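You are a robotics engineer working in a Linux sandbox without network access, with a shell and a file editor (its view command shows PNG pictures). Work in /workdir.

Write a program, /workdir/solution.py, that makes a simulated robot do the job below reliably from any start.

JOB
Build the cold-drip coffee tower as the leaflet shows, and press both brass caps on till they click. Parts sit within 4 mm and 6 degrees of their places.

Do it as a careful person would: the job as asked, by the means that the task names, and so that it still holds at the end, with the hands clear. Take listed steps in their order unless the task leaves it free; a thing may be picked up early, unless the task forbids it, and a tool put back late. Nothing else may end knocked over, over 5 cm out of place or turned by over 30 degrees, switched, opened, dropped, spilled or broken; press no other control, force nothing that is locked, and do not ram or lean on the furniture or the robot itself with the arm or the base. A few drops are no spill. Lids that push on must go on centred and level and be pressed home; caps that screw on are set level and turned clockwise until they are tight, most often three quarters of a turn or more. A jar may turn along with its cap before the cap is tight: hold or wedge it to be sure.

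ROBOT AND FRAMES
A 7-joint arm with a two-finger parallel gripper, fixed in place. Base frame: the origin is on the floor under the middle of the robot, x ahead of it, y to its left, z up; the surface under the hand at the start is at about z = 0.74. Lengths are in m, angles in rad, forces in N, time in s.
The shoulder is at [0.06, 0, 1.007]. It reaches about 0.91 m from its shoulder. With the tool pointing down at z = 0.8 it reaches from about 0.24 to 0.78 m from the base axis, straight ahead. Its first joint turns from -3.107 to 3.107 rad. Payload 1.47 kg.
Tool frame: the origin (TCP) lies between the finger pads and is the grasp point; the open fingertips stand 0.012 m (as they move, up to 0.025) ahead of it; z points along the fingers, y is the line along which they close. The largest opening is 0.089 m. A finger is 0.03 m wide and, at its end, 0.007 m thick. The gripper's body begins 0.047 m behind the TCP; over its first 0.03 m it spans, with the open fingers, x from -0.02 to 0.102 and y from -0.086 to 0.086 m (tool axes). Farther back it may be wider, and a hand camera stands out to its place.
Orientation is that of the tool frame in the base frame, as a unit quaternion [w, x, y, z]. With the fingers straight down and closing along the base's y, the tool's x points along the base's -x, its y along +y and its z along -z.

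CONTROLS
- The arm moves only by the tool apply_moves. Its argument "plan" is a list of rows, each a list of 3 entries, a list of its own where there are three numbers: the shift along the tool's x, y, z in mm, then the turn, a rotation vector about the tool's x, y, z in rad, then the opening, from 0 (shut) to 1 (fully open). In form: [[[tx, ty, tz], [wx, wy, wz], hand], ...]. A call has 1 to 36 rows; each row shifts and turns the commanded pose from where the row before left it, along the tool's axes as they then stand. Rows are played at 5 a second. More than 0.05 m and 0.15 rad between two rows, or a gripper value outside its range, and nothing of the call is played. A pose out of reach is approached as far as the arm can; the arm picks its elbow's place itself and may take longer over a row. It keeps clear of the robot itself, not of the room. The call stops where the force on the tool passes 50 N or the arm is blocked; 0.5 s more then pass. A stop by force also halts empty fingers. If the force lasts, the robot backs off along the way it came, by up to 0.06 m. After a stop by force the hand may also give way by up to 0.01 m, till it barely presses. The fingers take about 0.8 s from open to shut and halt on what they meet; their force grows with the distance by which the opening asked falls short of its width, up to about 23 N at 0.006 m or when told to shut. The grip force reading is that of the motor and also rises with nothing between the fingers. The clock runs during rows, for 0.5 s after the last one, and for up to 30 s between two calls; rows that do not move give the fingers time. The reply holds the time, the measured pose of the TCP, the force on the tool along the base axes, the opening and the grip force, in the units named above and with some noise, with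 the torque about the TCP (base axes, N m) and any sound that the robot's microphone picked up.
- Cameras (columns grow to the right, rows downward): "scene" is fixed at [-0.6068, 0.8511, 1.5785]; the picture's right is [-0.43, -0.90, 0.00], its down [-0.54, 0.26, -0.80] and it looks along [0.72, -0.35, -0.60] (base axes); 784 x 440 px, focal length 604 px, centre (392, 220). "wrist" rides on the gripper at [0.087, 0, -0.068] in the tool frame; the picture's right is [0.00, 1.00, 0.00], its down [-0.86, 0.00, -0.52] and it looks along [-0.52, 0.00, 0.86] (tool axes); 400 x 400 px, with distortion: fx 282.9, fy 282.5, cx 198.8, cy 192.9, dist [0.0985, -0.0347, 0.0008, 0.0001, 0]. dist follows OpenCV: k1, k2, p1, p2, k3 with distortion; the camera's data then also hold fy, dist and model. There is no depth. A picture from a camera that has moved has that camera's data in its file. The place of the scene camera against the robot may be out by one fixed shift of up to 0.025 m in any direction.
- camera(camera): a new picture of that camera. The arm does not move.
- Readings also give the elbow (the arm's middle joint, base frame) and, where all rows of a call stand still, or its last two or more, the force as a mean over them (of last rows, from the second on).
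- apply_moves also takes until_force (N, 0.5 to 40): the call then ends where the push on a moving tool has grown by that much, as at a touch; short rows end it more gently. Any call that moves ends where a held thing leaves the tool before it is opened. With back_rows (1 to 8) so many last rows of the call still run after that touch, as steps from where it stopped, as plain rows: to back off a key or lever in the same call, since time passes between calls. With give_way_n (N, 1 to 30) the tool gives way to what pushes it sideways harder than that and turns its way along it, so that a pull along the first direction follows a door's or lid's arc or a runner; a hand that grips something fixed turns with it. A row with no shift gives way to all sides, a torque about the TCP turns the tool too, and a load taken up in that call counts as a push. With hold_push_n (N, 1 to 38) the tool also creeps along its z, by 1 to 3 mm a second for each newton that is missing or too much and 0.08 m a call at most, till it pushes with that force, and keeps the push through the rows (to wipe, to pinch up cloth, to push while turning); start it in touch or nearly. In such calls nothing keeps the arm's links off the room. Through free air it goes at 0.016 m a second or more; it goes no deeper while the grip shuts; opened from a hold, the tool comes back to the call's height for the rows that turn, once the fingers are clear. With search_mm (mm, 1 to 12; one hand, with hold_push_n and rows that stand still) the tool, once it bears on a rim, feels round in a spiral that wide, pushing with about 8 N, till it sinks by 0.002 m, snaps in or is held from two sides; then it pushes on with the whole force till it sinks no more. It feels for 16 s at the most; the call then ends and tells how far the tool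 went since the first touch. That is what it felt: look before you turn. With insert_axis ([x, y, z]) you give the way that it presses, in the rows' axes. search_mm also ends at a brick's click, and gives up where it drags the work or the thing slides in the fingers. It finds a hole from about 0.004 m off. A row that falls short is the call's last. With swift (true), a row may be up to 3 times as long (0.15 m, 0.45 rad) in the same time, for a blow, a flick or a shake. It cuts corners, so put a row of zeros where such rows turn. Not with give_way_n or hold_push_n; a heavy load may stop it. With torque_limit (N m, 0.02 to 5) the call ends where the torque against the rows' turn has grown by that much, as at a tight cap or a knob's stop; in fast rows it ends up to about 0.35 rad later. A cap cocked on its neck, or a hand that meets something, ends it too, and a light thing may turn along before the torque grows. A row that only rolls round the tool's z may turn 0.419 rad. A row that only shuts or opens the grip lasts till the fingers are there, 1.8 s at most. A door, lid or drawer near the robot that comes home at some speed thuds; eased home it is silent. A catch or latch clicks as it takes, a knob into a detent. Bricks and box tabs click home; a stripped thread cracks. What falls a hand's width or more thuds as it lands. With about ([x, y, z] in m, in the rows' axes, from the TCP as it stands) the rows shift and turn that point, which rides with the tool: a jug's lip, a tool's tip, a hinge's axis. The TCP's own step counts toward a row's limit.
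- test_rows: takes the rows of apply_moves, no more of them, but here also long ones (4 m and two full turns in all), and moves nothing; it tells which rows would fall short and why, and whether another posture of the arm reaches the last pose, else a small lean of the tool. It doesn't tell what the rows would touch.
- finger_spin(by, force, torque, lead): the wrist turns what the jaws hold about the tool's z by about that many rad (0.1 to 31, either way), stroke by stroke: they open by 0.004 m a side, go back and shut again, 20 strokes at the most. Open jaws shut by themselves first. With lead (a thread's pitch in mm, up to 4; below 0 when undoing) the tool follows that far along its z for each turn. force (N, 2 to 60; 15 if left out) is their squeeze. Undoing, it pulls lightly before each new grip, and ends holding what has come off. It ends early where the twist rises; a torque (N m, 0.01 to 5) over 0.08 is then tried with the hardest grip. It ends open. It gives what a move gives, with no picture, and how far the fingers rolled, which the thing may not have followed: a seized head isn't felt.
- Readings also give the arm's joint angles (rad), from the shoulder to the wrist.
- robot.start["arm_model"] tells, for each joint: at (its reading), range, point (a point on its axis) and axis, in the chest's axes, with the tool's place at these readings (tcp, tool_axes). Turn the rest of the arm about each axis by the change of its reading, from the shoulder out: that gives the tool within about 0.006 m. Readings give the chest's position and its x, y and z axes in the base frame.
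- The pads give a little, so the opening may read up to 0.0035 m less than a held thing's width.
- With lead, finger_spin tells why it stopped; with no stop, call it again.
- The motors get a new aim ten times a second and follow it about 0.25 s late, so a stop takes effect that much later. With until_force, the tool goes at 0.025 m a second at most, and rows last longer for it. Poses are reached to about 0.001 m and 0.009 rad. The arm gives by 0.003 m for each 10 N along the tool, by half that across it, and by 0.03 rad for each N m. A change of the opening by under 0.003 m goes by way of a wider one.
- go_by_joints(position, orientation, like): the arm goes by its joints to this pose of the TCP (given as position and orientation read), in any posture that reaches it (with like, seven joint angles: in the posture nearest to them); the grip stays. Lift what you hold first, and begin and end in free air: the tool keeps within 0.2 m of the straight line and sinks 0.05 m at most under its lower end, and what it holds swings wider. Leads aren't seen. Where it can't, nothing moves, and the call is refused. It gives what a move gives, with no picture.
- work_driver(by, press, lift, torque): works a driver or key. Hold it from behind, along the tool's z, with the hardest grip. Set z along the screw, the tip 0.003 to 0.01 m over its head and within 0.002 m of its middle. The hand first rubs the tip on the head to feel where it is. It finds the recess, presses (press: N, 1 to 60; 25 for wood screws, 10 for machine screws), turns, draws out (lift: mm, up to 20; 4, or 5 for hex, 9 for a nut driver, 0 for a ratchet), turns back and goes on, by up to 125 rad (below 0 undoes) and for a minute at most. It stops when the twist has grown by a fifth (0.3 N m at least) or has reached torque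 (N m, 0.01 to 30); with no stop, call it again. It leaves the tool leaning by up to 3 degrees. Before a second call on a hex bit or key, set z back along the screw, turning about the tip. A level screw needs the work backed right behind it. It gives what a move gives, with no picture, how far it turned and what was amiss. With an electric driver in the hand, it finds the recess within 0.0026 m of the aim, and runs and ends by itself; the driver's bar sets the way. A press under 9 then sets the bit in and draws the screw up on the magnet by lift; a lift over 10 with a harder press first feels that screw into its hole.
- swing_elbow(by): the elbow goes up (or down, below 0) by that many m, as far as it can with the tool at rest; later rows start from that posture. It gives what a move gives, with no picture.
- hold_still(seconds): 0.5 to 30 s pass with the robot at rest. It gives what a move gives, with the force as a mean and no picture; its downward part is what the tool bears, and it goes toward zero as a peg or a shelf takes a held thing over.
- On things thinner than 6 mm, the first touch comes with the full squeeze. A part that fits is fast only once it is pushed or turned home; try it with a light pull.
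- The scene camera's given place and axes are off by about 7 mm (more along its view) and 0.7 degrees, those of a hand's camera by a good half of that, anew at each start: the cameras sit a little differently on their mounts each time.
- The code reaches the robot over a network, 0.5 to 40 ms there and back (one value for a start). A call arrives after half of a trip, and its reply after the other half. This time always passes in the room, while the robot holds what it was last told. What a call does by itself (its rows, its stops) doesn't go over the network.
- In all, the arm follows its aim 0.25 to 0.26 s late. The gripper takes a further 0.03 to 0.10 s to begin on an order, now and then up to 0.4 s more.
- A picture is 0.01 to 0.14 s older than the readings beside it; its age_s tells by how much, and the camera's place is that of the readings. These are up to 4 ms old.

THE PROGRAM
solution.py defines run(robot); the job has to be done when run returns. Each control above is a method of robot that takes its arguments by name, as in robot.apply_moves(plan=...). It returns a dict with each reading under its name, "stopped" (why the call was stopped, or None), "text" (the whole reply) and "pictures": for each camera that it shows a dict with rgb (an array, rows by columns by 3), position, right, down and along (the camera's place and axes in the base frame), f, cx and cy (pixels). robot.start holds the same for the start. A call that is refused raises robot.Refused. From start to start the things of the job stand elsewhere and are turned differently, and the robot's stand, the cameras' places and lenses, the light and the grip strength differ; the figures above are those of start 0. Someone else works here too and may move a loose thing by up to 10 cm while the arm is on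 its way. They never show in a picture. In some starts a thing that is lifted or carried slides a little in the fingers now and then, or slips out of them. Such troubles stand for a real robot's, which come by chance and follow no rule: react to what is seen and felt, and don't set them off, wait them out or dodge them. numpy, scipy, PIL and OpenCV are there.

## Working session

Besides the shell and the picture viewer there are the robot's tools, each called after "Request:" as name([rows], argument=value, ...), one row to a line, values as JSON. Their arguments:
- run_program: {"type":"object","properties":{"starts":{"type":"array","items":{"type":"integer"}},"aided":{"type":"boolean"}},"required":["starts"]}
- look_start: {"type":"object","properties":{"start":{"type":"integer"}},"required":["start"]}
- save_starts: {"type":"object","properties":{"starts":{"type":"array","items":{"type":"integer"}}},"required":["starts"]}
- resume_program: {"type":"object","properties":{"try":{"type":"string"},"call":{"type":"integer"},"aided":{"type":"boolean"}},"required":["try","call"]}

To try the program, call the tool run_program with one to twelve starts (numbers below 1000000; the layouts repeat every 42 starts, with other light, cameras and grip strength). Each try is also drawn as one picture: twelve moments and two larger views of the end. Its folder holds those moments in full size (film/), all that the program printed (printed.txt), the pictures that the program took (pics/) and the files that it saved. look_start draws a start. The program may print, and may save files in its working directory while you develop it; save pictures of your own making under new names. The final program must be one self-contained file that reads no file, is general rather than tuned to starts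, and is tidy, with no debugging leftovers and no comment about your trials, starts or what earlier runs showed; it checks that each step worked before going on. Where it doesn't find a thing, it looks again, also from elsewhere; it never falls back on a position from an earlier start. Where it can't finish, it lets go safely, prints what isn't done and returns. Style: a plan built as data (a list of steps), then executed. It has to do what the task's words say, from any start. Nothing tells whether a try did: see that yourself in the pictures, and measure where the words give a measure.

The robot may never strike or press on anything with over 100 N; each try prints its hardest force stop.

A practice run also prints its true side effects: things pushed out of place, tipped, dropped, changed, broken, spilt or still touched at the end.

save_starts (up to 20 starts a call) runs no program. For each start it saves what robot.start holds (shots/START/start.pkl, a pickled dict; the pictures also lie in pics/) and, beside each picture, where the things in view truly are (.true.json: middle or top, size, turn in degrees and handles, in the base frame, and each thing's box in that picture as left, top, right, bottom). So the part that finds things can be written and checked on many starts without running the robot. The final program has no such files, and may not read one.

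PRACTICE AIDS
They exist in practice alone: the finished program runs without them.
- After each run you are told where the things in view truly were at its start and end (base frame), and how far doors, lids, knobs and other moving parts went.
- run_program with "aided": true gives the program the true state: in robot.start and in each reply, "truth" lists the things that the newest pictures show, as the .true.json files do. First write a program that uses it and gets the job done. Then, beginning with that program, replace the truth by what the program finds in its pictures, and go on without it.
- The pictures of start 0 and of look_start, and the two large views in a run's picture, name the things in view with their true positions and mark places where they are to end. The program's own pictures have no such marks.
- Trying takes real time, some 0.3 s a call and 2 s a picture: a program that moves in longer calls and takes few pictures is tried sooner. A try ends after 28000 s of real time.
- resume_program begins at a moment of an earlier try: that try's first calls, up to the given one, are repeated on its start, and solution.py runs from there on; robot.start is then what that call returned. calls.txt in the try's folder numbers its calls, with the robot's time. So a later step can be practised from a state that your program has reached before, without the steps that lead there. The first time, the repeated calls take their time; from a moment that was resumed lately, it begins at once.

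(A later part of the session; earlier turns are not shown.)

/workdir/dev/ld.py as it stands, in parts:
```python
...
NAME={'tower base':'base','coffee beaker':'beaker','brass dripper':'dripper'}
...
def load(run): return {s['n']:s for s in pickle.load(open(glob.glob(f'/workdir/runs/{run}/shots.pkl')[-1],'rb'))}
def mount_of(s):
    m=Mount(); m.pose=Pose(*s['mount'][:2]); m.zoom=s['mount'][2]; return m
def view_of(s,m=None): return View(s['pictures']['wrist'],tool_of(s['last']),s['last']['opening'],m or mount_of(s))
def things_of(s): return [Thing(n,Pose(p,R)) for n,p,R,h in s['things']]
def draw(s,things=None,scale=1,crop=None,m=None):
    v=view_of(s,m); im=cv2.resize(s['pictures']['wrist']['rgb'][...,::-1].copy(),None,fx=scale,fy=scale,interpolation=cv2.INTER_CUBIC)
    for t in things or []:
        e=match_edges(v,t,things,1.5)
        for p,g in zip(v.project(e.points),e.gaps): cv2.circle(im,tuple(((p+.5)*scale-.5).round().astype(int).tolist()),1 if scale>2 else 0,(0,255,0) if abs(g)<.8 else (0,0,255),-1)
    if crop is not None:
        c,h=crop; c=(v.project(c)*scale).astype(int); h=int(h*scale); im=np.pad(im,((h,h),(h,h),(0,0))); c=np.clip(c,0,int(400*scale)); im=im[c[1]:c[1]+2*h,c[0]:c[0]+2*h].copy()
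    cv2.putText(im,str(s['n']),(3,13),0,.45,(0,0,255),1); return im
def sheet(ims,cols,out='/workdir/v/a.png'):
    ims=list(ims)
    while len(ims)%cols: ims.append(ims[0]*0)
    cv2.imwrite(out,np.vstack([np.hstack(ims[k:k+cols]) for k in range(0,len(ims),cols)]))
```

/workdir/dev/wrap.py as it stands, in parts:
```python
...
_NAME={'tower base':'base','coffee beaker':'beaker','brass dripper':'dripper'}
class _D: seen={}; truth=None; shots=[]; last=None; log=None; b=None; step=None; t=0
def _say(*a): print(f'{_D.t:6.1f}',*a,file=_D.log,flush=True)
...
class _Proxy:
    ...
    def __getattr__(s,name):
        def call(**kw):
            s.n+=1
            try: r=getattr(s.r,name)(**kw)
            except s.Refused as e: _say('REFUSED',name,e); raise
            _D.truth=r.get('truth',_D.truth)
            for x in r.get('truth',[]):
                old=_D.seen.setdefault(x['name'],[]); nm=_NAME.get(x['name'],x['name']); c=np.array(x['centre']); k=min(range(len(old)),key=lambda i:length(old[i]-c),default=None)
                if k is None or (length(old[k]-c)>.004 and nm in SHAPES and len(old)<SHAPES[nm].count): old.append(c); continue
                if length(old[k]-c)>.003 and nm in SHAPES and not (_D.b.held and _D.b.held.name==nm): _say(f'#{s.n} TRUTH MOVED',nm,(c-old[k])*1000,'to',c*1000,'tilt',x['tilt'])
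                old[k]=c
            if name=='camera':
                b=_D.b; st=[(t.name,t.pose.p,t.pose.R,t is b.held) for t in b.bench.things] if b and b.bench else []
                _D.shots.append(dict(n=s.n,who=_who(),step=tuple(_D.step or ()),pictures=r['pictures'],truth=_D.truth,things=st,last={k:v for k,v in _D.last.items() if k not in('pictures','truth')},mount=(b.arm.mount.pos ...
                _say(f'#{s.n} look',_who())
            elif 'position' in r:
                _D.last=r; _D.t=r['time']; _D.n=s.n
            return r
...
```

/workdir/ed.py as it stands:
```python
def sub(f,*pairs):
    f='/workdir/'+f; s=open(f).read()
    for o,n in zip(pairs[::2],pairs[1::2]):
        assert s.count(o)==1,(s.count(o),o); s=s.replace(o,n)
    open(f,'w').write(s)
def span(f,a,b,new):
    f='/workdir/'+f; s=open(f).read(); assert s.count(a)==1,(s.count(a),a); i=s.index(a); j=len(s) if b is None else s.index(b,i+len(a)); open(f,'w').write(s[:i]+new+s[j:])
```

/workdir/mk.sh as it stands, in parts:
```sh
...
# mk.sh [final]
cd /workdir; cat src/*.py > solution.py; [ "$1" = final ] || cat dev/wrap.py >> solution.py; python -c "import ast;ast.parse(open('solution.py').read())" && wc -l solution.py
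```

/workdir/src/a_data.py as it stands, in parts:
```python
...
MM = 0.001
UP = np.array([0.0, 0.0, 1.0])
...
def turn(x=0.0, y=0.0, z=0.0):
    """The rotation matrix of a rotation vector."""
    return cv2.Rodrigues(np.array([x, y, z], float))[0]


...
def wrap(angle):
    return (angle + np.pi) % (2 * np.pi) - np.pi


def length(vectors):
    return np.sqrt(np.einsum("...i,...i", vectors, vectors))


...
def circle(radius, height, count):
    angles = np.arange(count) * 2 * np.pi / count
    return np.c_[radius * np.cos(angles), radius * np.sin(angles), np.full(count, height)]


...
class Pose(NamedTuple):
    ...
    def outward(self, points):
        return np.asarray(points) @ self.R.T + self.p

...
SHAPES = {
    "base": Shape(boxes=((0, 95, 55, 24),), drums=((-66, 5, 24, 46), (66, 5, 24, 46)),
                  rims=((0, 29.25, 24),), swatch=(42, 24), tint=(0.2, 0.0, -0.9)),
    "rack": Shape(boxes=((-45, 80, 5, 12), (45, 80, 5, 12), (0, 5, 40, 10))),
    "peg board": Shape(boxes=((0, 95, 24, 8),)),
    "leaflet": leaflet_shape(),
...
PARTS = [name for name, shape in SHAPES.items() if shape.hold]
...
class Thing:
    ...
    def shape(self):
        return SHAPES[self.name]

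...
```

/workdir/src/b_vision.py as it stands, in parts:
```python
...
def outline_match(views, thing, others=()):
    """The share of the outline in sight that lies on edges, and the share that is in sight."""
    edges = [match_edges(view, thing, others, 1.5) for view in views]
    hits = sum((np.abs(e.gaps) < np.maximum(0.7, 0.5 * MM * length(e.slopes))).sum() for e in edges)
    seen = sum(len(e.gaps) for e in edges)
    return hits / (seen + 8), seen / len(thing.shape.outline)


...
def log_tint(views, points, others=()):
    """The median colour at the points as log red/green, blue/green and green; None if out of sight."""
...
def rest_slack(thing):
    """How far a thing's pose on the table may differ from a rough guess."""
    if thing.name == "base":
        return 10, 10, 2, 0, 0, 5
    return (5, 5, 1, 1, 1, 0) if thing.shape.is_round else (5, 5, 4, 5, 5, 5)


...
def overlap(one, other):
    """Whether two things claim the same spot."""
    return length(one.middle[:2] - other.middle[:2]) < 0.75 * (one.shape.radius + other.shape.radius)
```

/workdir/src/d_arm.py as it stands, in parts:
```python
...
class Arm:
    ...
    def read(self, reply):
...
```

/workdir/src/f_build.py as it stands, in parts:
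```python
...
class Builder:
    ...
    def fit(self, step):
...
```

```bash
cd /workdir && export OMP_NUM_THREADS=1 OPENBLAS_NUM_THREADS=1; grep -H -E "TRUTH MOVED|mount" runs/011_*/log.txt | sed 's/runs.011_start//; s/.log.txt//' | cut -c1-150; grep -H HEARD runs/011_start{6,3}/log.txt | sed 's/runs.011_start//; s/.log.txt//; s/ p=.*HEARD/ /' | cut -c1-150; sed -n '/== fit beaker/,/#30/p' runs/011_start6/log.txt | cut -c1-170
cat > dev/tints.py <<'E'
exec(open('/workdir/dev/ld.py').read())
out={}
for run in sys.argv[1:]:
    S=load(run); sv=[s for s in S.values() if not s['step']]; last=[s for s in S.values() if s['step']][0]; m=mount_of(last)
    V=[view_of(s,m) for s in sv[:9]]; base=things_of(last)[0]
    T={}
    for s in sv[:9]:
        for t in s['truth']: T[(t['name'],round(t['centre'][0],2),round(t['centre'][1],2))]=t
    things=[Thing(NAME.get(t['name'],t['name']),Pose(np.array(t['centre'])-UP*SHAPES[NAME.get(t['name'],t['name'])].height/2,turn(z=np.radians(t['yaw'])))) for t in T.values() if NAME.get(t['name'],t['name']) in PARTS and t['tilt']<2]+[base]
    mat=log_tint(V,base.pose.outward(np.vstack([circle(r,0,40) for r in (.115,.13,.145)]))); out.setdefault('mat',[]).append([*mat,0])
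    done=set()
    for t in things:
        if t.name in done: continue
        done.add(t.name); fit(V,[t],rest_slack(t),things)
        out.setdefault(t.name,[]).append([*(log_tint(V,t.pose.outward(circle(*t.shape.swatch,12)*MM),[o for o in things if not overlap(o,t)])-mat),outline_match(V,t,[o for o in things if not overlap(o,t)])[0]])
for k,v in out.items(): print(f'{k:12}',' | '.join(' '.join(f'{x*100:4.0f}' for x in c) for c in np.array(v).T))
E
python dev/tints.py 009_start1 009_start2 011_start{3,6,11,12,13,22}
```

```text
11:  56.0 mount [-2.3 -1.4 -0.5] [ 2.2 10.4 -1.4] 1.0029 missing ['dark shelf'] cpu 15.812809894
11: 126.4 #79 TRUTH MOVED dark post [  85. -101.    0.] to [366. 429. 826.] tilt 0
11: 126.4 #79 TRUTH MOVED dark post [-85. 101.   0.] to [281. 530. 826.] tilt 0
11: 128.2 #80 TRUTH MOVED dark post [  85. -101.    0.] to [366. 429. 826.] tilt 0
11: 128.2 #80 TRUTH MOVED dark post [-85. 101.   0.] to [281. 530. 826.] tilt 0
11: 129.7 #81 TRUTH MOVED dark post [  85. -101.    0.] to [366. 429. 826.] tilt 0
11: 129.7 #81 TRUTH MOVED dark post [-85. 101.   0.] to [281. 530. 826.] tilt 0
11: 129.7 #82 TRUTH MOVED dark post [  85. -101.    0.] to [366. 429. 826.] tilt 0
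11: 129.7 #82 TRUTH MOVED dark post [-85. 101.   0.] to [281. 530. 826.] tilt 0
11: 132.1 #83 TRUTH MOVED dark post [  85. -101.    0.] to [366. 429. 826.] tilt 0
11: 132.1 #83 TRUTH MOVED dark post [-85. 101.   0.] to [281. 530. 826.] tilt 0
11: 132.1 #84 TRUTH MOVED dark post [  85. -101.    0.] to [366. 429. 826.] tilt 0
11: 132.1 #84 TRUTH MOVED dark post [-85. 101.   0.] to [281. 530. 826.] tilt 0
11: 133.2 #85 TRUTH MOVED dark post [  85. -101.    0.] to [366. 429. 826.] tilt 0
11: 133.2 #85 TRUTH MOVED dark post [-85. 101.   0.] to [281. 530. 826.] tilt 0
11: 135.9 #86 TRUTH MOVED dark post [  85. -101.    0.] to [366. 429. 826.] tilt 0
11: 135.9 #86 TRUTH MOVED dark post [-85. 101.   0.] to [281. 530. 826.] tilt 0
11: 137.0 #87 TRUTH MOVED dark post [  85. -101.    0.] to [366. 429. 826.] tilt 0
11: 137.0 #87 TRUTH MOVED dark post [-85. 101.   0.] to [281. 530. 826.] tilt 0
11: 137.0 #88 TRUTH MOVED dark post [  85. -101.    0.] to [366. 429. 826.] tilt 0
11: 137.0 #88 TRUTH MOVED dark post [-85. 101.   0.] to [281. 530. 826.] tilt 0
11: 138.4 #89 TRUTH MOVED dark post [  85. -101.    0.] to [366. 429. 826.] tilt 0
11: 138.4 #89 TRUTH MOVED dark post [-85. 101.   0.] to [281. 530. 826.] tilt 0
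11: 138.4 #90 TRUTH MOVED dark post [  85. -101.    0.] to [366. 429. 826.] tilt 0
11: 138.4 #90 TRUTH MOVED dark post [-85. 101.   0.] to [281. 530. 826.] tilt 0
11: 139.7 #91 TRUTH MOVED dark post [  85. -101.    0.] to [366. 429. 826.] tilt 0
11: 139.7 #91 TRUTH MOVED dark post [-85. 101.   0.] to [281. 530. 826.] tilt 0
11: 142.1 #92 TRUTH MOVED dark post [  85. -101.    0.] to [366. 429. 826.] tilt 0
11: 142.1 #92 TRUTH MOVED dark post [-85. 101.   0.] to [281. 530. 826.] tilt 0
11: 142.1 #93 TRUTH MOVED dark post [  85. -101.    0.] to [366. 429. 826.] tilt 0
11: 142.1 #93 TRUTH MOVED dark post [-85. 101.   0.] to [281. 530. 826.] tilt 0
11: 142.8 #94 TRUTH MOVED dark post [  85. -101.    0.] to [366. 429. 826.] tilt 0
11: 142.8 #94 TRUTH MOVED dark post [-85. 101.   0.] to [281. 530. 826.] tilt 0
11: 143.7 #95 TRUTH MOVED dark post [  85. -101.    0.] to [366. 429. 826.] tilt 0
11: 143.7 #95 TRUTH MOVED dark post [-85. 101.   0.] to [281. 530. 826.] tilt 0
11: 144.7 #96 TRUTH MOVED dark post [  85. -101.    0.] to [366. 429. 826.] tilt 0
11: 144.7 #96 TRUTH MOVED dark post [-85. 101.   0.] to [281. 530. 826.] tilt 0
11: 148.2 #97 TRUTH MOVED dark post [  85. -101.    0.] to [366. 429. 826.] tilt 0
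11: 148.2 #97 TRUTH MOVED dark post [-85. 101.   0.] to [281. 530. 826.] tilt 0
11: 149.3 #98 TRUTH MOVED dark post [  85. -101.    0.] to [366. 429. 826.] tilt 0
11: 149.3 #98 TRUTH MOVED dark post [-85. 101.   0.] to [281. 530. 826.] tilt 0
11: 150.6 #99 TRUTH MOVED dark post [  85. -101.    0.] to [366. 429. 826.] tilt 0
11: 150.6 #99 TRUTH MOVED dark post [-85. 101.   0.] to [281. 530. 826.] tilt 0
11: 151.7 #100 TRUTH MOVED dark post [  85. -101.    0.] to [366. 429. 826.] tilt 0
11: 151.7 #100 TRUTH MOVED dark post [-85. 101.   0.] to [281. 530. 826.] tilt 0
11: 151.7 #101 TRUTH MOVED dark post [  85. -101.    0.] to [366. 429. 826.] tilt 0
11: 151.7 #101 TRUTH MOVED dark post [-85. 101.   0.] to [281. 530. 826.] tilt 0
11: 154.6 #102 TRUTH MOVED dark post [  85. -101.    0.] to [366. 429. 826.] tilt 0
11: 154.6 #102 TRUTH MOVED dark post [-85. 101.   0.] to [281. 530. 826.] tilt 0
11: 154.6 #103 TRUTH MOVED dark post [  85. -101.    0.] to [366. 429. 826.] tilt 0
11: 154.6 #103 TRUTH MOVED dark post [-85. 101.   0.] to [281. 530. 826.] tilt 0
11: 156.1 #104 TRUTH MOVED dark post [  85. -101.    0.] to [366. 429. 826.] tilt 0
11: 156.1 #104 TRUTH MOVED dark post [-85. 101.   0.] to [281. 530. 826.] tilt 0
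11: 158.6 #105 TRUTH MOVED dark post [  85. -101.    0.] to [366. 429. 826.] tilt 0
11: 158.6 #105 TRUTH MOVED dark post [-85. 101.   0.] to [281. 530. 826.] tilt 0
11: 159.8 #106 TRUTH MOVED dark post [  85. -101.    0.] to [366. 429. 826.] tilt 0
11: 159.8 #106 TRUTH MOVED dark post [-85. 101.   0.] to [281. 530. 826.] tilt 0
11: 159.8 #107 TRUTH MOVED dark post [  85. -101.    0.] to [366. 429. 826.] tilt 0
11: 159.8 #107 TRUTH MOVED dark post [-85. 101.   0.] to [281. 530. 826.] tilt 0
11: 161.1 #108 TRUTH MOVED dark post [  85. -101.    0.] to [366. 429. 826.] tilt 0
11: 161.1 #108 TRUTH MOVED dark post [-85. 101.   0.] to [281. 530. 826.] tilt 0
11: 161.1 #109 TRUTH MOVED dark post [  85. -101.    0.] to [366. 429. 826.] tilt 0
11: 161.1 #109 TRUTH MOVED dark post [-85. 101.   0.] to [281. 530. 826.] tilt 0
11: 162.4 #110 TRUTH MOVED dark post [  85. -101.    0.] to [366. 429. 826.] tilt 0
11: 162.4 #110 TRUTH MOVED dark post [-85. 101.   0.] to [281. 530. 826.] tilt 0
11: 165.8 #111 TRUTH MOVED dark post [  85. -101.    0.] to [366. 429. 826.] tilt 0
11: 165.8 #111 TRUTH MOVED dark post [-85. 101.   0.] to [281. 530. 826.] tilt 0
11: 165.8 #112 TRUTH MOVED dark post [  85. -101.    0.] to [366. 429. 826.] tilt 0
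11: 165.8 #112 TRUTH MOVED dark post [-85. 101.   0.] to [281. 530. 826.] tilt 0
11: 166.6 #113 TRUTH MOVED dark post [  85. -101.    0.] to [366. 429. 826.] tilt 0
11: 166.6 #113 TRUTH MOVED dark post [-85. 101.   0.] to [281. 530. 826.] tilt 0
11: 167.5 #114 TRUTH MOVED dark post [  85. -101.    0.] to [366. 429. 826.] tilt 0
11: 167.5 #114 TRUTH MOVED dark post [-85. 101.   0.] to [281. 530. 826.] tilt 0
11: 168.4 #115 TRUTH MOVED dark post [  85. -101.    0.] to [366. 429. 826.] tilt 0
11: 168.4 #115 TRUTH MOVED dark post [-85. 101.   0.] to [281. 530. 826.] tilt 0
11: 173.1 #116 TRUTH MOVED dark post [  85. -101.    0.] to [366. 429. 826.] tilt 0
11: 173.1 #116 TRUTH MOVED dark post [-85. 101.   0.] to [281. 530. 826.] tilt 0
11: 174.2 #117 TRUTH MOVED dark post [  85. -101.    0.] to [366. 429. 826.] tilt 0
11: 174.2 #117 TRUTH MOVED dark post [-85. 101.   0.] to [281. 530. 826.] tilt 0
11: 175.6 #118 TRUTH MOVED dark post [  85. -101.    0.] to [366. 429. 826.] tilt 0
11: 175.6 #118 TRUTH MOVED dark post [-85. 101.   0.] to [281. 530. 826.] tilt 0
11: 177.1 #119 TRUTH MOVED dark post [  85. -101.    0.] to [366. 429. 826.] tilt 0
11: 177.1 #119 TRUTH MOVED dark post [-85. 101.   0.] to [281. 530. 826.] tilt 0
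11: 177.1 #120 TRUTH MOVED dark post [  85. -101.    0.] to [366. 429. 826.] tilt 0
11: 177.1 #120 TRUTH MOVED dark post [-85. 101.   0.] to [281. 530. 826.] tilt 0
11: 180.4 #121 TRUTH MOVED dark post [  85. -101.    0.] to [366. 429. 826.] tilt 0
11: 180.4 #121 TRUTH MOVED dark post [-85. 101.   0.] to [281. 530. 826.] tilt 0
11: 180.4 #122 TRUTH MOVED dark post [  85. -101.    0.] to [366. 429. 826.] tilt 0
11: 180.4 #122 TRUTH MOVED dark post [-85. 101.   0.] to [281. 530. 826.] tilt 0
11: 181.8 #123 TRUTH MOVED dark post [  85. -101.    0.] to [366. 429. 826.] tilt 0
11: 181.8 #123 TRUTH MOVED dark post [-85. 101.   0.] to [281. 530. 826.] tilt 0
11: 184.5 #124 TRUTH MOVED dark post [  85. -101.    0.] to [366. 429. 826.] tilt 0
11: 184.5 #124 TRUTH MOVED dark post [-85. 101.   0.] to [281. 530. 826.] tilt 0
11: 185.6 #125 TRUTH MOVED dark post [  85. -101.    0.] to [366. 429. 826.] tilt 0
11: 185.6 #125 TRUTH MOVED dark post [-85. 101.   0.] to [281. 530. 826.] tilt 0
11: 185.6 #126 TRUTH MOVED dark post [  85. -101.    0.] to [366. 429. 826.] tilt 0
11: 185.6 #126 TRUTH MOVED dark post [-85. 101.   0.] to [281. 530. 826.] tilt 0
11: 186.9 #127 TRUTH MOVED dark post [  85. -101.    0.] to [366. 429. 826.] tilt 0
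11: 186.9 #127 TRUTH MOVED dark post [-85. 101.   0.] to [281. 530. 826.] tilt 0
11: 186.9 #128 TRUTH MOVED dark post [  85. -101.    0.] to [366. 429. 826.] tilt 0
11: 186.9 #128 TRUTH MOVED dark post [-85. 101.   0.] to [281. 530. 826.] tilt 0
11: 188.2 #129 TRUTH MOVED dark post [  85. -101.    0.] to [366. 429. 826.] tilt 0
11: 188.2 #129 TRUTH MOVED dark post [-85. 101.   0.] to [281. 530. 826.] tilt 0
11: 192.0 #130 TRUTH MOVED dark post [  85. -101.    0.] to [366. 429. 826.] tilt 0
11: 192.0 #130 TRUTH MOVED dark post [-85. 101.   0.] to [281. 530. 826.] tilt 0
11: 192.0 #131 TRUTH MOVED dark post [  85. -101.    0.] to [366. 429. 826.] tilt 0
11: 192.0 #131 TRUTH MOVED dark post [-85. 101.   0.] to [281. 530. 826.] tilt 0
11: 192.8 #132 TRUTH MOVED dark post [  85. -101.    0.] to [366. 429. 826.] tilt 0
11: 192.8 #132 TRUTH MOVED dark post [-85. 101.   0.] to [281. 530. 826.] tilt 0
11: 193.7 #133 TRUTH MOVED dark post [  85. -101.    0.] to [366. 429. 826.] tilt 0
11: 193.7 #133 TRUTH MOVED dark post [-85. 101.   0.] to [281. 530. 826.] tilt 0
11: 194.6 #134 TRUTH MOVED dark post [  85. -101.    0.] to [366. 429. 826.] tilt 0
11: 194.6 #134 TRUTH MOVED dark post [-85. 101.   0.] to [281. 530. 826.] tilt 0
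11: 196.8 #135 TRUTH MOVED dark post [  85. -101.    0.] to [366. 429. 826.] tilt 0
11: 196.8 #135 TRUTH MOVED dark post [-85. 101.   0.] to [281. 530. 826.] tilt 0
11: 197.9 #136 TRUTH MOVED dark post [  85. -101.    0.] to [366. 429. 826.] tilt 0
11: 197.9 #136 TRUTH MOVED dark post [-85. 101.   0.] to [281. 530. 826.] tilt 0
11: 199.2 #137 TRUTH MOVED dark post [  85. -101.    0.] to [366. 429. 826.] tilt 0
11: 199.2 #137 TRUTH MOVED dark post [-85. 101.   0.] to [281. 530. 826.] tilt 0
11: 200.3 #138 TRUTH MOVED dark post [  85. -101.    0.] to [366. 429. 826.] tilt 0
11: 200.3 #138 TRUTH MOVED dark post [-85. 101.   0.] to [281. 530. 826.] tilt 0
11: 200.3 #139 TRUTH MOVED dark post [  85. -101.    0.] to [366. 429. 826.] tilt 0
11: 200.3 #139 TRUTH MOVED dark post [-85. 101.   0.] to [281. 530. 826.] tilt 0
11: 202.7 #140 TRUTH MOVED dark post [  85. -101.    0.] to [366. 429. 826.] tilt 0
11: 202.7 #140 TRUTH MOVED dark post [-85. 101.   0.] to [281. 530. 826.] tilt 0
11: 202.7 #141 TRUTH MOVED dark post [  85. -101.    0.] to [366. 429. 826.] tilt 0
11: 202.7 #141 TRUTH MOVED dark post [-85. 101.   0.] to [281. 530. 826.] tilt 0
11: 204.2 #142 TRUTH MOVED dark post [  85. -101.    0.] to [366. 429. 826.] tilt 0
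11: 204.2 #142 TRUTH MOVED dark post [-85. 101.   0.] to [281. 530. 826.] tilt 0
11: 207.4 #143 TRUTH MOVED dark post [  85. -101.    0.] to [366. 429. 826.] tilt 0
11: 207.4 #143 TRUTH MOVED dark post [-85. 101.   0.] to [281. 530. 826.] tilt 0
11: 208.5 #144 TRUTH MOVED dark post [  85. -101.    0.] to [366. 429. 826.] tilt 0
11: 208.5 #144 TRUTH MOVED dark post [-85. 101.   0.] to [281. 530. 826.] tilt 0
11: 208.5 #145 TRUTH MOVED dark post [  85. -101.    0.] to [366. 429. 826.] tilt 0
11: 208.5 #145 TRUTH MOVED dark post [-85. 101.   0.] to [281. 530. 826.] tilt 0
11: 209.8 #146 TRUTH MOVED dark post [  85. -101.    0.] to [366. 429. 826.] tilt 0
11: 209.8 #146 TRUTH MOVED dark post [-85. 101.   0.] to [281. 530. 826.] tilt 0
11: 209.8 #147 TRUTH MOVED dark post [  85. -101.    0.] to [366. 429. 826.] tilt 0
11: 209.8 #147 TRUTH MOVED dark post [-85. 101.   0.] to [281. 530. 826.] tilt 0
11: 211.1 #148 TRUTH MOVED dark post [  85. -101.    0.] to [366. 429. 826.] tilt 0
11: 211.1 #148 TRUTH MOVED dark post [-85. 101.   0.] to [281. 530. 826.] tilt 0
11: 215.2 #149 TRUTH MOVED dark post [  85. -101.    0.] to [366. 429. 826.] tilt 0
11: 215.2 #149 TRUTH MOVED dark post [-85. 101.   0.] to [281. 530. 826.] tilt 0
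11: 215.2 #150 TRUTH MOVED dark post [  85. -101.    0.] to [366. 429. 826.] tilt 0
11: 215.2 #150 TRUTH MOVED dark post [-85. 101.   0.] to [281. 530. 826.] tilt 0
11: 216.0 #151 TRUTH MOVED dark post [  85. -101.    0.] to [366. 429. 826.] tilt 0
11: 216.0 #151 TRUTH MOVED dark post [-85. 101.   0.] to [281. 530. 826.] tilt 0
11: 216.9 #152 TRUTH MOVED dark post [  85. -101.    0.] to [366. 429. 826.] tilt 0
11: 216.9 #152 TRUTH MOVED dark post [-85. 101.   0.] to [281. 530. 826.] tilt 0
11: 217.8 #153 TRUTH MOVED dark post [  85. -101.    0.] to [366. 429. 826.] tilt 0
11: 217.8 #153 TRUTH MOVED dark post [-85. 101.   0.] to [281. 530. 826.] tilt 1
11: 221.7 #154 TRUTH MOVED dark post [  85. -101.    0.] to [366. 429. 826.] tilt 0
11: 221.7 #154 TRUTH MOVED dark post [-85. 101.   0.] to [281. 530. 826.] tilt 0
11: 223.2 #155 TRUTH MOVED dark post [  85. -101.    0.] to [366. 429. 826.] tilt 0
11: 223.2 #155 TRUTH MOVED dark post [-85. 101.   0.] to [281. 530. 826.] tilt 0
11: 224.8 #156 TRUTH MOVED dark post [  85. -101.    0.] to [366. 429. 826.] tilt 0
11: 224.8 #156 TRUTH MOVED dark post [-85. 101.   0.] to [281. 530. 826.] tilt 0
11: 226.3 #157 TRUTH MOVED dark post [  85. -101.    0.] to [366. 429. 826.] tilt 0
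11: 226.3 #157 TRUTH MOVED dark post [-85. 101.   0.] to [281. 530. 826.] tilt 0
11: 226.3 #158 TRUTH MOVED dark post [  85. -101.    0.] to [366. 429. 826.] tilt 0
11: 226.3 #158 TRUTH MOVED dark post [-85. 101.   0.] to [281. 530. 826.] tilt 0
11: 229.5 #159 TRUTH MOVED dark post [  85. -101.    0.] to [366. 429. 826.] tilt 0
11: 229.5 #159 TRUTH MOVED dark post [-85. 101.   0.] to [281. 530. 826.] tilt 0
11: 229.5 #160 TRUTH MOVED dark post [  85. -101.    0.] to [366. 429. 826.] tilt 0
11: 229.5 #160 TRUTH MOVED dark post [-85. 101.   0.] to [281. 530. 826.] tilt 0
11: 231.1 #161 TRUTH MOVED dark post [  85. -101.    0.] to [366. 429. 826.] tilt 0
11: 231.1 #161 TRUTH MOVED dark post [-85. 101.   0.] to [281. 530. 826.] tilt 0
11: 234.2 #162 TRUTH MOVED dark post [  85. -101.    0.] to [366. 429. 826.] tilt 0
11: 234.2 #162 TRUTH MOVED dark post [-85. 101.   0.] to [281. 530. 826.] tilt 0
11: 235.3 #163 TRUTH MOVED dark post [  85. -101.    0.] to [366. 429. 826.] tilt 0
11: 235.3 #163 TRUTH MOVED dark post [-85. 101.   0.] to [281. 530. 826.] tilt 0
11: 235.3 #164 TRUTH MOVED dark post [  85. -101.    0.] to [366. 429. 826.] tilt 0
11: 235.3 #164 TRUTH MOVED dark post [-85. 101.   0.] to [281. 530. 826.] tilt 0
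11: 236.4 #165 TRUTH MOVED dark post [  85. -101.    0.] to [366. 429. 826.] tilt 0
11: 236.4 #165 TRUTH MOVED dark post [-85. 101.   0.] to [281. 530. 826.] tilt 0
11: 236.4 #166 TRUTH MOVED dark post [  85. -101.    0.] to [366. 429. 826.] tilt 0
11: 236.4 #166 TRUTH MOVED dark post [-85. 101.   0.] to [281. 530. 826.] tilt 0
11: 237.7 #167 TRUTH MOVED dark post [  85. -101.    0.] to [366. 429. 826.] tilt 0
11: 237.7 #167 TRUTH MOVED dark post [-85. 101.   0.] to [281. 530. 826.] tilt 0
11: 240.5 #168 TRUTH MOVED dark post [  85. -101.    0.] to [366. 429. 826.] tilt 0
11: 240.5 #168 TRUTH MOVED dark post [-85. 101.   0.] to [281. 530. 826.] tilt 0
11: 240.5 #169 TRUTH MOVED dark post [  85. -101.    0.] to [366. 429. 826.] tilt 0
11: 240.5 #169 TRUTH MOVED dark post [-85. 101.   0.] to [281. 530. 826.] tilt 0
< truncated lines 184-3738 >
...ale post [-98.  89.   1.] to [352. 395. 917.] tilt 0
6: 417.2 #294 TRUTH MOVED dark post [-98.  89.   0.] to [352. 395. 826.] tilt 0
6: 417.2 #294 TRUTH MOVED pale post [ 98. -88.   0.] to [450. 307. 917.] tilt 0
6: 417.2 #294 TRUTH MOVED brass cap [ 98. -88.   1.] to [450. 307. 967.] tilt 0
6: 417.2 #294 TRUTH MOVED brass cap [-98.  89.   0.] to [352. 396. 967.] tilt 0
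6: 419.9 #295 TRUTH MOVED dark post [ 98. -89.   0.] to [450. 306. 826.] tilt 0
6: 419.9 #295 TRUTH MOVED pale post [-98.  88.  -1.] to [352. 395. 916.] tilt 0
6: 419.9 #295 TRUTH MOVED dark post [-98.  89.   0.] to [352. 395. 826.] tilt 0
6: 419.9 #295 TRUTH MOVED pale post [ 98. -89.   0.] to [450. 306. 916.] tilt 0
6: 419.9 #295 TRUTH MOVED brass cap [ 98. -90.  -1.] to [450. 306. 966.] tilt 0
6: 419.9 #295 TRUTH MOVED brass cap [-98.  89.   0.] to [352. 395. 966.] tilt 0
6: 421.1 #296 TRUTH MOVED dark post [ 98. -89.   0.] to [450. 306. 826.] tilt 0
6: 421.1 #296 TRUTH MOVED pale post [-98.  89.   0.] to [352. 395. 916.] tilt 0
6: 421.1 #296 TRUTH MOVED dark post [-98.  89.   0.] to [352. 395. 826.] tilt 0
6: 421.1 #296 TRUTH MOVED pale post [ 98. -89.   0.] to [450. 306. 916.] tilt 0
6: 421.1 #296 TRUTH MOVED brass cap [ 98. -89.   0.] to [450. 306. 966.] tilt 0
6: 421.1 #296 TRUTH MOVED brass cap [-98.  89.   0.] to [352. 395. 966.] tilt 0
6: 422.4 #297 TRUTH MOVED dark post [ 98. -89.   0.] to [450. 306. 826.] tilt 0
6: 422.4 #297 TRUTH MOVED pale post [-98.  89.   0.] to [352. 395. 916.] tilt 0
6: 422.4 #297 TRUTH MOVED dark post [-98.  89.   0.] to [352. 395. 826.] tilt 0
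6: 422.4 #297 TRUTH MOVED pale post [ 98. -89.   0.] to [450. 306. 916.] tilt 0
6: 422.4 #297 TRUTH MOVED brass cap [ 98. -89.   0.] to [450. 306. 966.] tilt 0
6: 422.4 #297 TRUTH MOVED brass cap [-98.  89.   0.] to [352. 395. 966.] tilt 0
6: 423.5 #298 TRUTH MOVED dark post [ 98. -89.   0.] to [450. 306. 826.] tilt 0
6: 423.5 #298 TRUTH MOVED pale post [-98.  89.   0.] to [352. 395. 916.] tilt 0
6: 423.5 #298 TRUTH MOVED dark post [-98.  89.   0.] to [352. 395. 826.] tilt 0
6: 423.5 #298 TRUTH MOVED pale post [ 98. -89.   0.] to [450. 306. 916.] tilt 0
6: 423.5 #298 TRUTH MOVED brass cap [ 98. -89.   0.] to [450. 306. 966.] tilt 0
6: 423.5 #298 TRUTH MOVED brass cap [-98.  89.   0.] to [352. 395. 966.] tilt 0
6: 423.5 #299 TRUTH MOVED dark post [ 98. -89.   0.] to [450. 306. 826.] tilt 0
6: 423.5 #299 TRUTH MOVED pale post [-98.  89.   0.] to [352. 395. 916.] tilt 0
6: 423.5 #299 TRUTH MOVED dark post [-98.  89.   0.] to [352. 395. 826.] tilt 0
6: 423.5 #299 TRUTH MOVED pale post [ 98. -89.   0.] to [450. 306. 916.] tilt 0
6: 423.5 #299 TRUTH MOVED brass cap [ 98. -89.   0.] to [450. 306. 966.] tilt 0
6: 423.5 #299 TRUTH MOVED brass cap [-98.  89.   0.] to [352. 395. 966.] tilt 0
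6: 427.8 #300 TRUTH MOVED dark post [ 98. -89.   0.] to [450. 306. 826.] tilt 0
6: 427.8 #300 TRUTH MOVED pale post [-98.  89.   0.] to [352. 395. 916.] tilt 0
6: 427.8 #300 TRUTH MOVED dark post [-98.  89.   0.] to [352. 395. 826.] tilt 0
6: 427.8 #300 TRUTH MOVED pale post [ 98. -89.   0.] to [450. 306. 916.] tilt 0
6: 427.8 #300 TRUTH MOVED brass cap [ 98. -89.   0.] to [450. 306. 966.] tilt 0
6: 427.8 #300 TRUTH MOVED brass cap [-98.  89.   0.] to [352. 395. 966.] tilt 0
6: 427.8 #301 TRUTH MOVED dark post [ 98. -89.   0.] to [450. 306. 826.] tilt 0
6: 427.8 #301 TRUTH MOVED pale post [-98.  89.   0.] to [352. 395. 916.] tilt 0
6: 427.8 #301 TRUTH MOVED dark post [-98.  89.   0.] to [352. 395. 826.] tilt 0
6: 427.8 #301 TRUTH MOVED pale post [ 98. -89.   0.] to [450. 306. 916.] tilt 0
6: 427.8 #301 TRUTH MOVED brass cap [ 98. -89.   0.] to [450. 306. 966.] tilt 0
6: 427.8 #301 TRUTH MOVED brass cap [-98.  89.   0.] to [352. 395. 966.] tilt 0
6: 429.3 #302 TRUTH MOVED dark post [ 98. -89.   0.] to [450. 306. 826.] tilt 0
6: 429.3 #302 TRUTH MOVED pale post [-98.  89.   0.] to [352. 395. 916.] tilt 0
6: 429.3 #302 TRUTH MOVED dark post [-98.  89.   0.] to [352. 395. 826.] tilt 0
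6: 429.3 #302 TRUTH MOVED pale post [ 98. -89.   0.] to [450. 306. 916.] tilt 0
6: 429.3 #302 TRUTH MOVED brass cap [ 98. -89.   0.] to [450. 306. 966.] tilt 0
6: 429.3 #302 TRUTH MOVED brass cap [-98.  89.   0.] to [352. 395. 966.] tilt 0
6: 432.0 #303 TRUTH MOVED dark post [ 98. -89.   0.] to [450. 306. 826.] tilt 0
6: 432.0 #303 TRUTH MOVED pale post [-98.  89.   0.] to [352. 395. 916.] tilt 0
6: 432.0 #303 TRUTH MOVED dark post [-98.  89.   0.] to [352. 395. 826.] tilt 0
6: 432.0 #303 TRUTH MOVED pale post [ 98. -89.   0.] to [450. 306. 916.] tilt 0
6: 432.0 #303 TRUTH MOVED brass cap [ 98. -89.   0.] to [450. 306. 966.] tilt 0
6: 432.0 #303 TRUTH MOVED brass cap [-98.  89.   0.] to [352. 395. 966.] tilt 0
6: 432.9 #304 TRUTH MOVED dark post [ 98. -89.   0.] to [450. 306. 826.] tilt 0
6: 432.9 #304 TRUTH MOVED pale post [-98.  89.   0.] to [352. 395. 916.] tilt 0
6: 432.9 #304 TRUTH MOVED dark post [-98.  89.   0.] to [352. 395. 826.] tilt 0
6: 432.9 #304 TRUTH MOVED pale post [ 98. -89.   0.] to [450. 306. 916.] tilt 0
6: 432.9 #304 TRUTH MOVED brass cap [ 98. -89.   0.] to [450. 306. 966.] tilt 0
6: 432.9 #304 TRUTH MOVED brass cap [-98.  89.   0.] to [352. 395. 966.] tilt 0
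6: 432.9 #305 TRUTH MOVED dark post [ 98. -89.   0.] to [450. 306. 826.] tilt 0
6: 432.9 #305 TRUTH MOVED pale post [-98.  89.   0.] to [352. 395. 916.] tilt 0
6: 432.9 #305 TRUTH MOVED dark post [-98.  89.   0.] to [352. 395. 826.] tilt 0
6: 432.9 #305 TRUTH MOVED pale post [ 98. -89.   0.] to [450. 306. 916.] tilt 0
6: 432.9 #305 TRUTH MOVED brass cap [ 98. -89.   0.] to [450. 306. 966.] tilt 0
6: 432.9 #305 TRUTH MOVED brass cap [-98.  89.   0.] to [352. 395. 966.] tilt 0
6: 434.5 #306 TRUTH MOVED dark post [ 98. -89.   0.] to [450. 306. 826.] tilt 0
6: 434.5 #306 TRUTH MOVED pale post [-98.  89.   0.] to [352. 395. 916.] tilt 0
6: 434.5 #306 TRUTH MOVED dark post [-98.  89.   0.] to [352. 395. 826.] tilt 0
6: 434.5 #306 TRUTH MOVED pale post [ 98. -89.   0.] to [450. 306. 916.] tilt 0
6: 434.5 #306 TRUTH MOVED brass cap [ 98. -89.   0.] to [450. 306. 966.] tilt 0
6: 434.5 #306 TRUTH MOVED brass cap [-98.  89.   0.] to [352. 395. 966.] tilt 0
6: 434.5 #307 TRUTH MOVED dark post [ 98. -89.   0.] to [450. 306. 826.] tilt 0
6: 434.5 #307 TRUTH MOVED pale post [-98.  89.   0.] to [352. 395. 916.] tilt 0
6: 434.5 #307 TRUTH MOVED dark post [-98.  89.   0.] to [352. 395. 826.] tilt 0
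6: 434.5 #307 TRUTH MOVED pale post [ 98. -89.   0.] to [450. 306. 916.] tilt 0
6: 434.5 #307 TRUTH MOVED brass cap [ 98. -89.   0.] to [450. 306. 966.] tilt 0
6: 434.5 #307 TRUTH MOVED brass cap [-98.  89.   0.] to [352. 395. 966.] tilt 0
6: 435.8 #308 TRUTH MOVED dark post [ 98. -89.   0.] to [450. 306. 826.] tilt 0
6: 435.8 #308 TRUTH MOVED pale post [-98.  89.   0.] to [352. 395. 916.] tilt 0
6: 435.8 #308 TRUTH MOVED dark post [-98.  89.   0.] to [352. 395. 826.] tilt 0
6: 435.8 #308 TRUTH MOVED pale post [ 98. -89.   0.] to [450. 306. 916.] tilt 0
6: 435.8 #308 TRUTH MOVED brass cap [ 98. -89.   0.] to [450. 306. 966.] tilt 0
6: 435.8 #308 TRUTH MOVED brass cap [-98.  89.   0.] to [352. 395. 966.] tilt 0
6: 441.0 #309 TRUTH MOVED dark post [ 98. -89.   0.] to [450. 306. 826.] tilt 0
6: 441.0 #309 TRUTH MOVED pale post [-98.  89.   0.] to [352. 395. 916.] tilt 0
6: 441.0 #309 TRUTH MOVED dark post [-98.  89.   0.] to [352. 395. 826.] tilt 0
6: 441.0 #309 TRUTH MOVED pale post [ 98. -89.   0.] to [450. 306. 916.] tilt 0
6: 441.0 #309 TRUTH MOVED brass cap [ 98. -89.   0.] to [450. 306. 966.] tilt 0
6: 441.0 #309 TRUTH MOVED brass cap [-98.  89.   0.] to [352. 395. 966.] tilt 0
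6: 441.0 #310 TRUTH MOVED dark post [ 98. -89.   0.] to [450. 306. 826.] tilt 0
6: 441.0 #310 TRUTH MOVED pale post [-98.  89.   0.] to [352. 395. 916.] tilt 0
6: 441.0 #310 TRUTH MOVED dark post [-98.  89.   0.] to [352. 395. 826.] tilt 0
6: 441.0 #310 TRUTH MOVED pale post [ 98. -89.   0.] to [450. 306. 916.] tilt 0
6: 441.0 #310 TRUTH MOVED brass cap [ 98. -89.   0.] to [450. 306. 966.] tilt 0
6: 441.0 #310 TRUTH MOVED brass cap [-98.  89.   0.] to [352. 395. 966.] tilt 0
6: 441.9 #311 TRUTH MOVED dark post [ 98. -89.   0.] to [450. 306. 826.] tilt 0
6: 441.9 #311 TRUTH MOVED pale post [-98.  89.   0.] to [352. 395. 916.] tilt 0
6: 441.9 #311 TRUTH MOVED dark post [-98.  89.   0.] to [352. 395. 826.] tilt 0
6: 441.9 #311 TRUTH MOVED pale post [ 98. -89.   0.] to [450. 306. 916.] tilt 0
6: 441.9 #311 TRUTH MOVED brass cap [ 98. -89.   0.] to [450. 306. 966.] tilt 0
6: 441.9 #311 TRUTH MOVED brass cap [-98.  89.   0.] to [352. 395. 966.] tilt 0
6: 442.8 #312 TRUTH MOVED dark post [ 98. -89.   0.] to [450. 306. 826.] tilt 0
6: 442.8 #312 TRUTH MOVED pale post [-98.  89.   0.] to [352. 395. 916.] tilt 0
6: 442.8 #312 TRUTH MOVED dark post [-98.  89.   0.] to [352. 395. 826.] tilt 0
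6: 442.8 #312 TRUTH MOVED pale post [ 98. -89.   0.] to [450. 306. 916.] tilt 0
6: 442.8 #312 TRUTH MOVED brass cap [ 98. -89.   0.] to [450. 306. 966.] tilt 0
6: 442.8 #312 TRUTH MOVED brass cap [-98.  89.   0.] to [352. 395. 966.] tilt 0
6: 443.7 #313 TRUTH MOVED dark post [ 98. -89.   0.] to [450. 306. 826.] tilt 0
6: 443.7 #313 TRUTH MOVED pale post [-98.  89.   0.] to [352. 395. 916.] tilt 0
6: 443.7 #313 TRUTH MOVED dark post [-98.  89.   0.] to [352. 395. 826.] tilt 0
6: 443.7 #313 TRUTH MOVED pale post [ 98. -89.   0.] to [450. 306. 916.] tilt 0
6: 443.7 #313 TRUTH MOVED brass cap [ 98. -89.   0.] to [450. 306. 966.] tilt 0
6: 443.7 #313 TRUTH MOVED brass cap [-98.  89.   0.] to [352. 395. 966.] tilt 0
6: 445.9 #314 TRUTH MOVED dark post [ 98. -89.   0.] to [450. 306. 826.] tilt 0
6: 445.9 #314 TRUTH MOVED pale post [-98.  89.   0.] to [352. 395. 916.] tilt 0
6: 445.9 #314 TRUTH MOVED dark post [-98.  89.   0.] to [352. 395. 826.] tilt 0
6: 445.9 #314 TRUTH MOVED pale post [ 98. -89.   0.] to [450. 306. 916.] tilt 0
6: 445.9 #314 TRUTH MOVED brass cap [ 98. -89.   0.] to [450. 306. 966.] tilt 0
6: 445.9 #314 TRUTH MOVED brass cap [-98.  89.   0.] to [352. 395. 966.] tilt 0
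6: 447.0 #315 TRUTH MOVED dark post [ 98. -89.   0.] to [450. 306. 826.] tilt 0
6: 447.0 #315 TRUTH MOVED pale post [-98.  89.   0.] to [352. 395. 916.] tilt 0
6: 447.0 #315 TRUTH MOVED dark post [-98.  89.   0.] to [352. 395. 826.] tilt 0
6: 447.0 #315 TRUTH MOVED pale post [ 98. -89.   0.] to [450. 306. 916.] tilt 0
6: 447.0 #315 TRUTH MOVED brass cap [ 98. -89.   0.] to [450. 306. 966.] tilt 0
6: 447.0 #315 TRUTH MOVED brass cap [-98.  89.   0.] to [352. 395. 966.] tilt 0
6: 448.4 #316 TRUTH MOVED dark post [ 98. -89.   0.] to [450. 306. 826.] tilt 0
6: 448.4 #316 TRUTH MOVED pale post [-98.  89.   0.] to [352. 395. 916.] tilt 0
6: 448.4 #316 TRUTH MOVED dark post [-98.  89.   0.] to [352. 395. 826.] tilt 0
6: 448.4 #316 TRUTH MOVED pale post [ 98. -89.   0.] to [450. 306. 916.] tilt 0
6: 448.4 #316 TRUTH MOVED brass cap [ 98. -89.   0.] to [450. 306. 966.] tilt 0
6: 448.4 #316 TRUTH MOVED brass cap [-98.  89.   0.] to [352. 395. 966.] tilt 0
6: 449.9 #317 TRUTH MOVED dark post [ 98. -89.   0.] to [450. 306. 826.] tilt 0
6: 449.9 #317 TRUTH MOVED pale post [-98.  89.   0.] to [352. 395. 916.] tilt 0
6: 449.9 #317 TRUTH MOVED dark post [-98.  89.   0.] to [352. 395. 826.] tilt 0
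6: 449.9 #317 TRUTH MOVED pale post [ 98. -89.   0.] to [450. 306. 916.] tilt 0
6: 449.9 #317 TRUTH MOVED brass cap [ 98. -89.   0.] to [450. 306. 966.] tilt 0
6: 449.9 #317 TRUTH MOVED brass cap [-98.  89.   0.] to [352. 395. 966.] tilt 0
6: 329.7 #231 seat_held<fit n=11  snap
6: 360.8 #253 seat_held<fit n=10  snap
3: 310.9 #210 seat_held<fit n=10  snap
3: 341.1 #232 seat_held<fit n=11  snap
  55.6 == fit beaker 0
  55.6 #25 TRUTH MOVED beaker [ 7. 52.  0.] to [273. 335. 781.] tilt 0
  61.5 #25 travel<hover_over<pick n=16 p=[266.6 282.9 872.2] err=[ 0.7 -0.5 -0.1] 0.2d F=[-0.2 -0.3  0. ] w=88.8/89    
  61.5 #26 look hover_over<pick<fit
  61.5     fit hover_over beaker moved [ 0.4 -0.3 -0. ] [ 0.  0. -0.] s=0.04/1.00 tilt 0.3 dT=[ -6.7 -51.7  -0.3] tiltT=0
  61.5 TROUBLE the beaker is not where it was
  61.5 == fit beaker 0
  63.0 #27 travel<hover_over<pick n=4 p=[272.  335.  871.1] err=[-0.   0.  -0.4] 0.2d F=[0.1 0.8 0.2] w=88.8/89    
  63.0 #28 look hover_over<pick<fit
  63.0     fit hover_over beaker moved [0.3 0.4 0.1] [0.2 0.2 0. ] s=0.82/1.00 tilt 0.1 dT=[-0.5  0.3 -1. ] tiltT=0
  64.4 #29 pick<fit n=2 p=[272. 335. 871.] err=[-0.   0.  -0.4] 0.2d F=[ 0.2 -0.1  0.1] w=67.8/68    
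  66.9 #30 pick<fit n=10 p=[272.4 336.9 820.9] err=[-0.1  1.7 -0.7] 0.3d F=[-0.4 -0.1 -0.5] w=67.8/68 {'until_force': 5}   
mat             2    4   11    3    9    8    4    3 |   -5   -8  -14   -9  -15  -15   -5  -10 |  506  506  507  504  503  508  505  503 |    0    0    0    0    0    0    0    0
beaker        -10  -10   -9  -10   -9   -8   -9  -10 |   12   12   12   11   12   11   12   12 |  -24  -22  -25  -30  -23   21  -18  -18 |   64   69   64   68   53   75   62   53
dark post      21   18   20   23   21   20   20   19 |  -14   -8  -11  -14  -13  -10   -8   -7 | -105  -97  -96  -97  -97 -100  -91  -81 |   86   83   82   83   67   83   74   72
pale post      14   14   17   17   15   16   12   15 |  -16  -18  -24  -22  -17  -20  -18  -21 |  -49  -39  -50  -46  -45  -47  -33  -39 |   77   79   82   82   65   74   72   75
dark shelf     18   19   17   19   19   19   19   17 |   -5   -6   -4   -5   -5   -6   -6   -3 |  -59  -58  -59  -62  -60  -62  -59  -55 |   85   85   80   87   83   87   82   80
pale shelf     10   10   10   10   10 |  -14  -15  -14  -14  -15 |    1   -1    3    3    1 |   93   90   92   87   95
grounds cup    19   21   19   18   20   18   19   16 |  -26  -28  -29  -25  -27  -25  -28  -24 |  -43  -47  -48  -43  -42  -44  -46  -27 |   53   56   54   56   47   55   52   46
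mesh filter    -7   -7   -6   -7   -6   -6   -6   -6 |   14   14   13   14   14   14   14   14 |  -29   -4  -25   -7  -23  -14  -22  -16 |   71   82   63   79   59   76   71   62
drip ring      -6   -6   -5   -7   -5   -5   -6   -6 |   14   14   13   14   12   13   14   13 |  -93  -94  -90  -87  -99  -98  -95  -88 |   92   92   91   93   87   93   90   84
dripper        16   17   18   17   23   16   22 |  -85  -83  -88  -84 -103  -81  -94 |    1  -13  -12   -4  -69   14  -49 |   84   79   84   81   74   85   57
water flask   -11   -9   -8  -10   -9   -8   -8   -8 |   11    9    7   10   10    8   11    8 |  -20  -18  -21  -17  -24   -4   -2  -15 |   57   65   64   64   55   65   59   51
flask lid      16   15   17   14   15   16   14   16 |   -1   -1   -2    1   -1   -2    1   -2 |  -62  -61  -67  -56  -55  -67  -58  -62 |   79   82   83   88   73   83   81   77
brass cap      22   18   17   17   19   19   24   18 |  -90  -83  -82  -82  -87  -89  -91  -86 |  -41  -15   -7   -1  -19  -17  -59   -8 |   81   86   82   88   82   87   79   78
base           16   15   17   16   16   17   15   16 |   -1   -1   -3   -2   -2   -2   -0   -1 |  -60  -58  -59  -56  -59  -61  -57  -54 |   88   90   87   94   87   89   90   84
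```

```bash
cd /workdir && export OMP_NUM_THREADS=1 OPENBLAS_NUM_THREADS=1; sed -i -E '/TRUTH MOVED (dark post|pale post|brass cap)/d' runs/011_*/log.txt; python - <<'E'
from ed import *
span('dev/wrap.py',"            for x in r.get('truth',[]):","            if name=='camera':","""            for x in r.get('truth',[]):
                old=_D.seen.setdefault(x['name'],[]); nm=_NAME.get(x['name'],x['name']); c=np.array(x['centre'])
                if all(length(o-c)>.004 for o in old):
                    if nm in SHAPES and len(old)>=SHAPES[nm].count and not (_D.b.held and _D.b.held.name==nm): _say(f'#{s.n} TRUTH MOVED',nm,'to',c*1000,'tilt',x['tilt'])
                    old.append(c)
""")
exec(open('dev/ld.py').read())
S=load('011_start6'); ims=[]; seen=set()
for s in S.values():
    if s['step'] and s['who'].startswith('hover') and s['step'][1] not in seen and s['n']>26:
        seen.add(s['step'][1]); nxt=[x for x in S.values() if x['n']>s['n']][0]
        t=min([t for t in things_of(nxt) if t.name==s['step'][1]],key=lambda t:length(t.pose.p[:2]-s['last']['position'][:2]))
        h=80 if 'shelf' not in t.name else 160
        if 'cap' in t.name: h=40
        ims.append(draw(s,[t],160/h,(t.middle+UP*.005,h)))
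sheet(ims,4)
E
```

```text
(no output)
```

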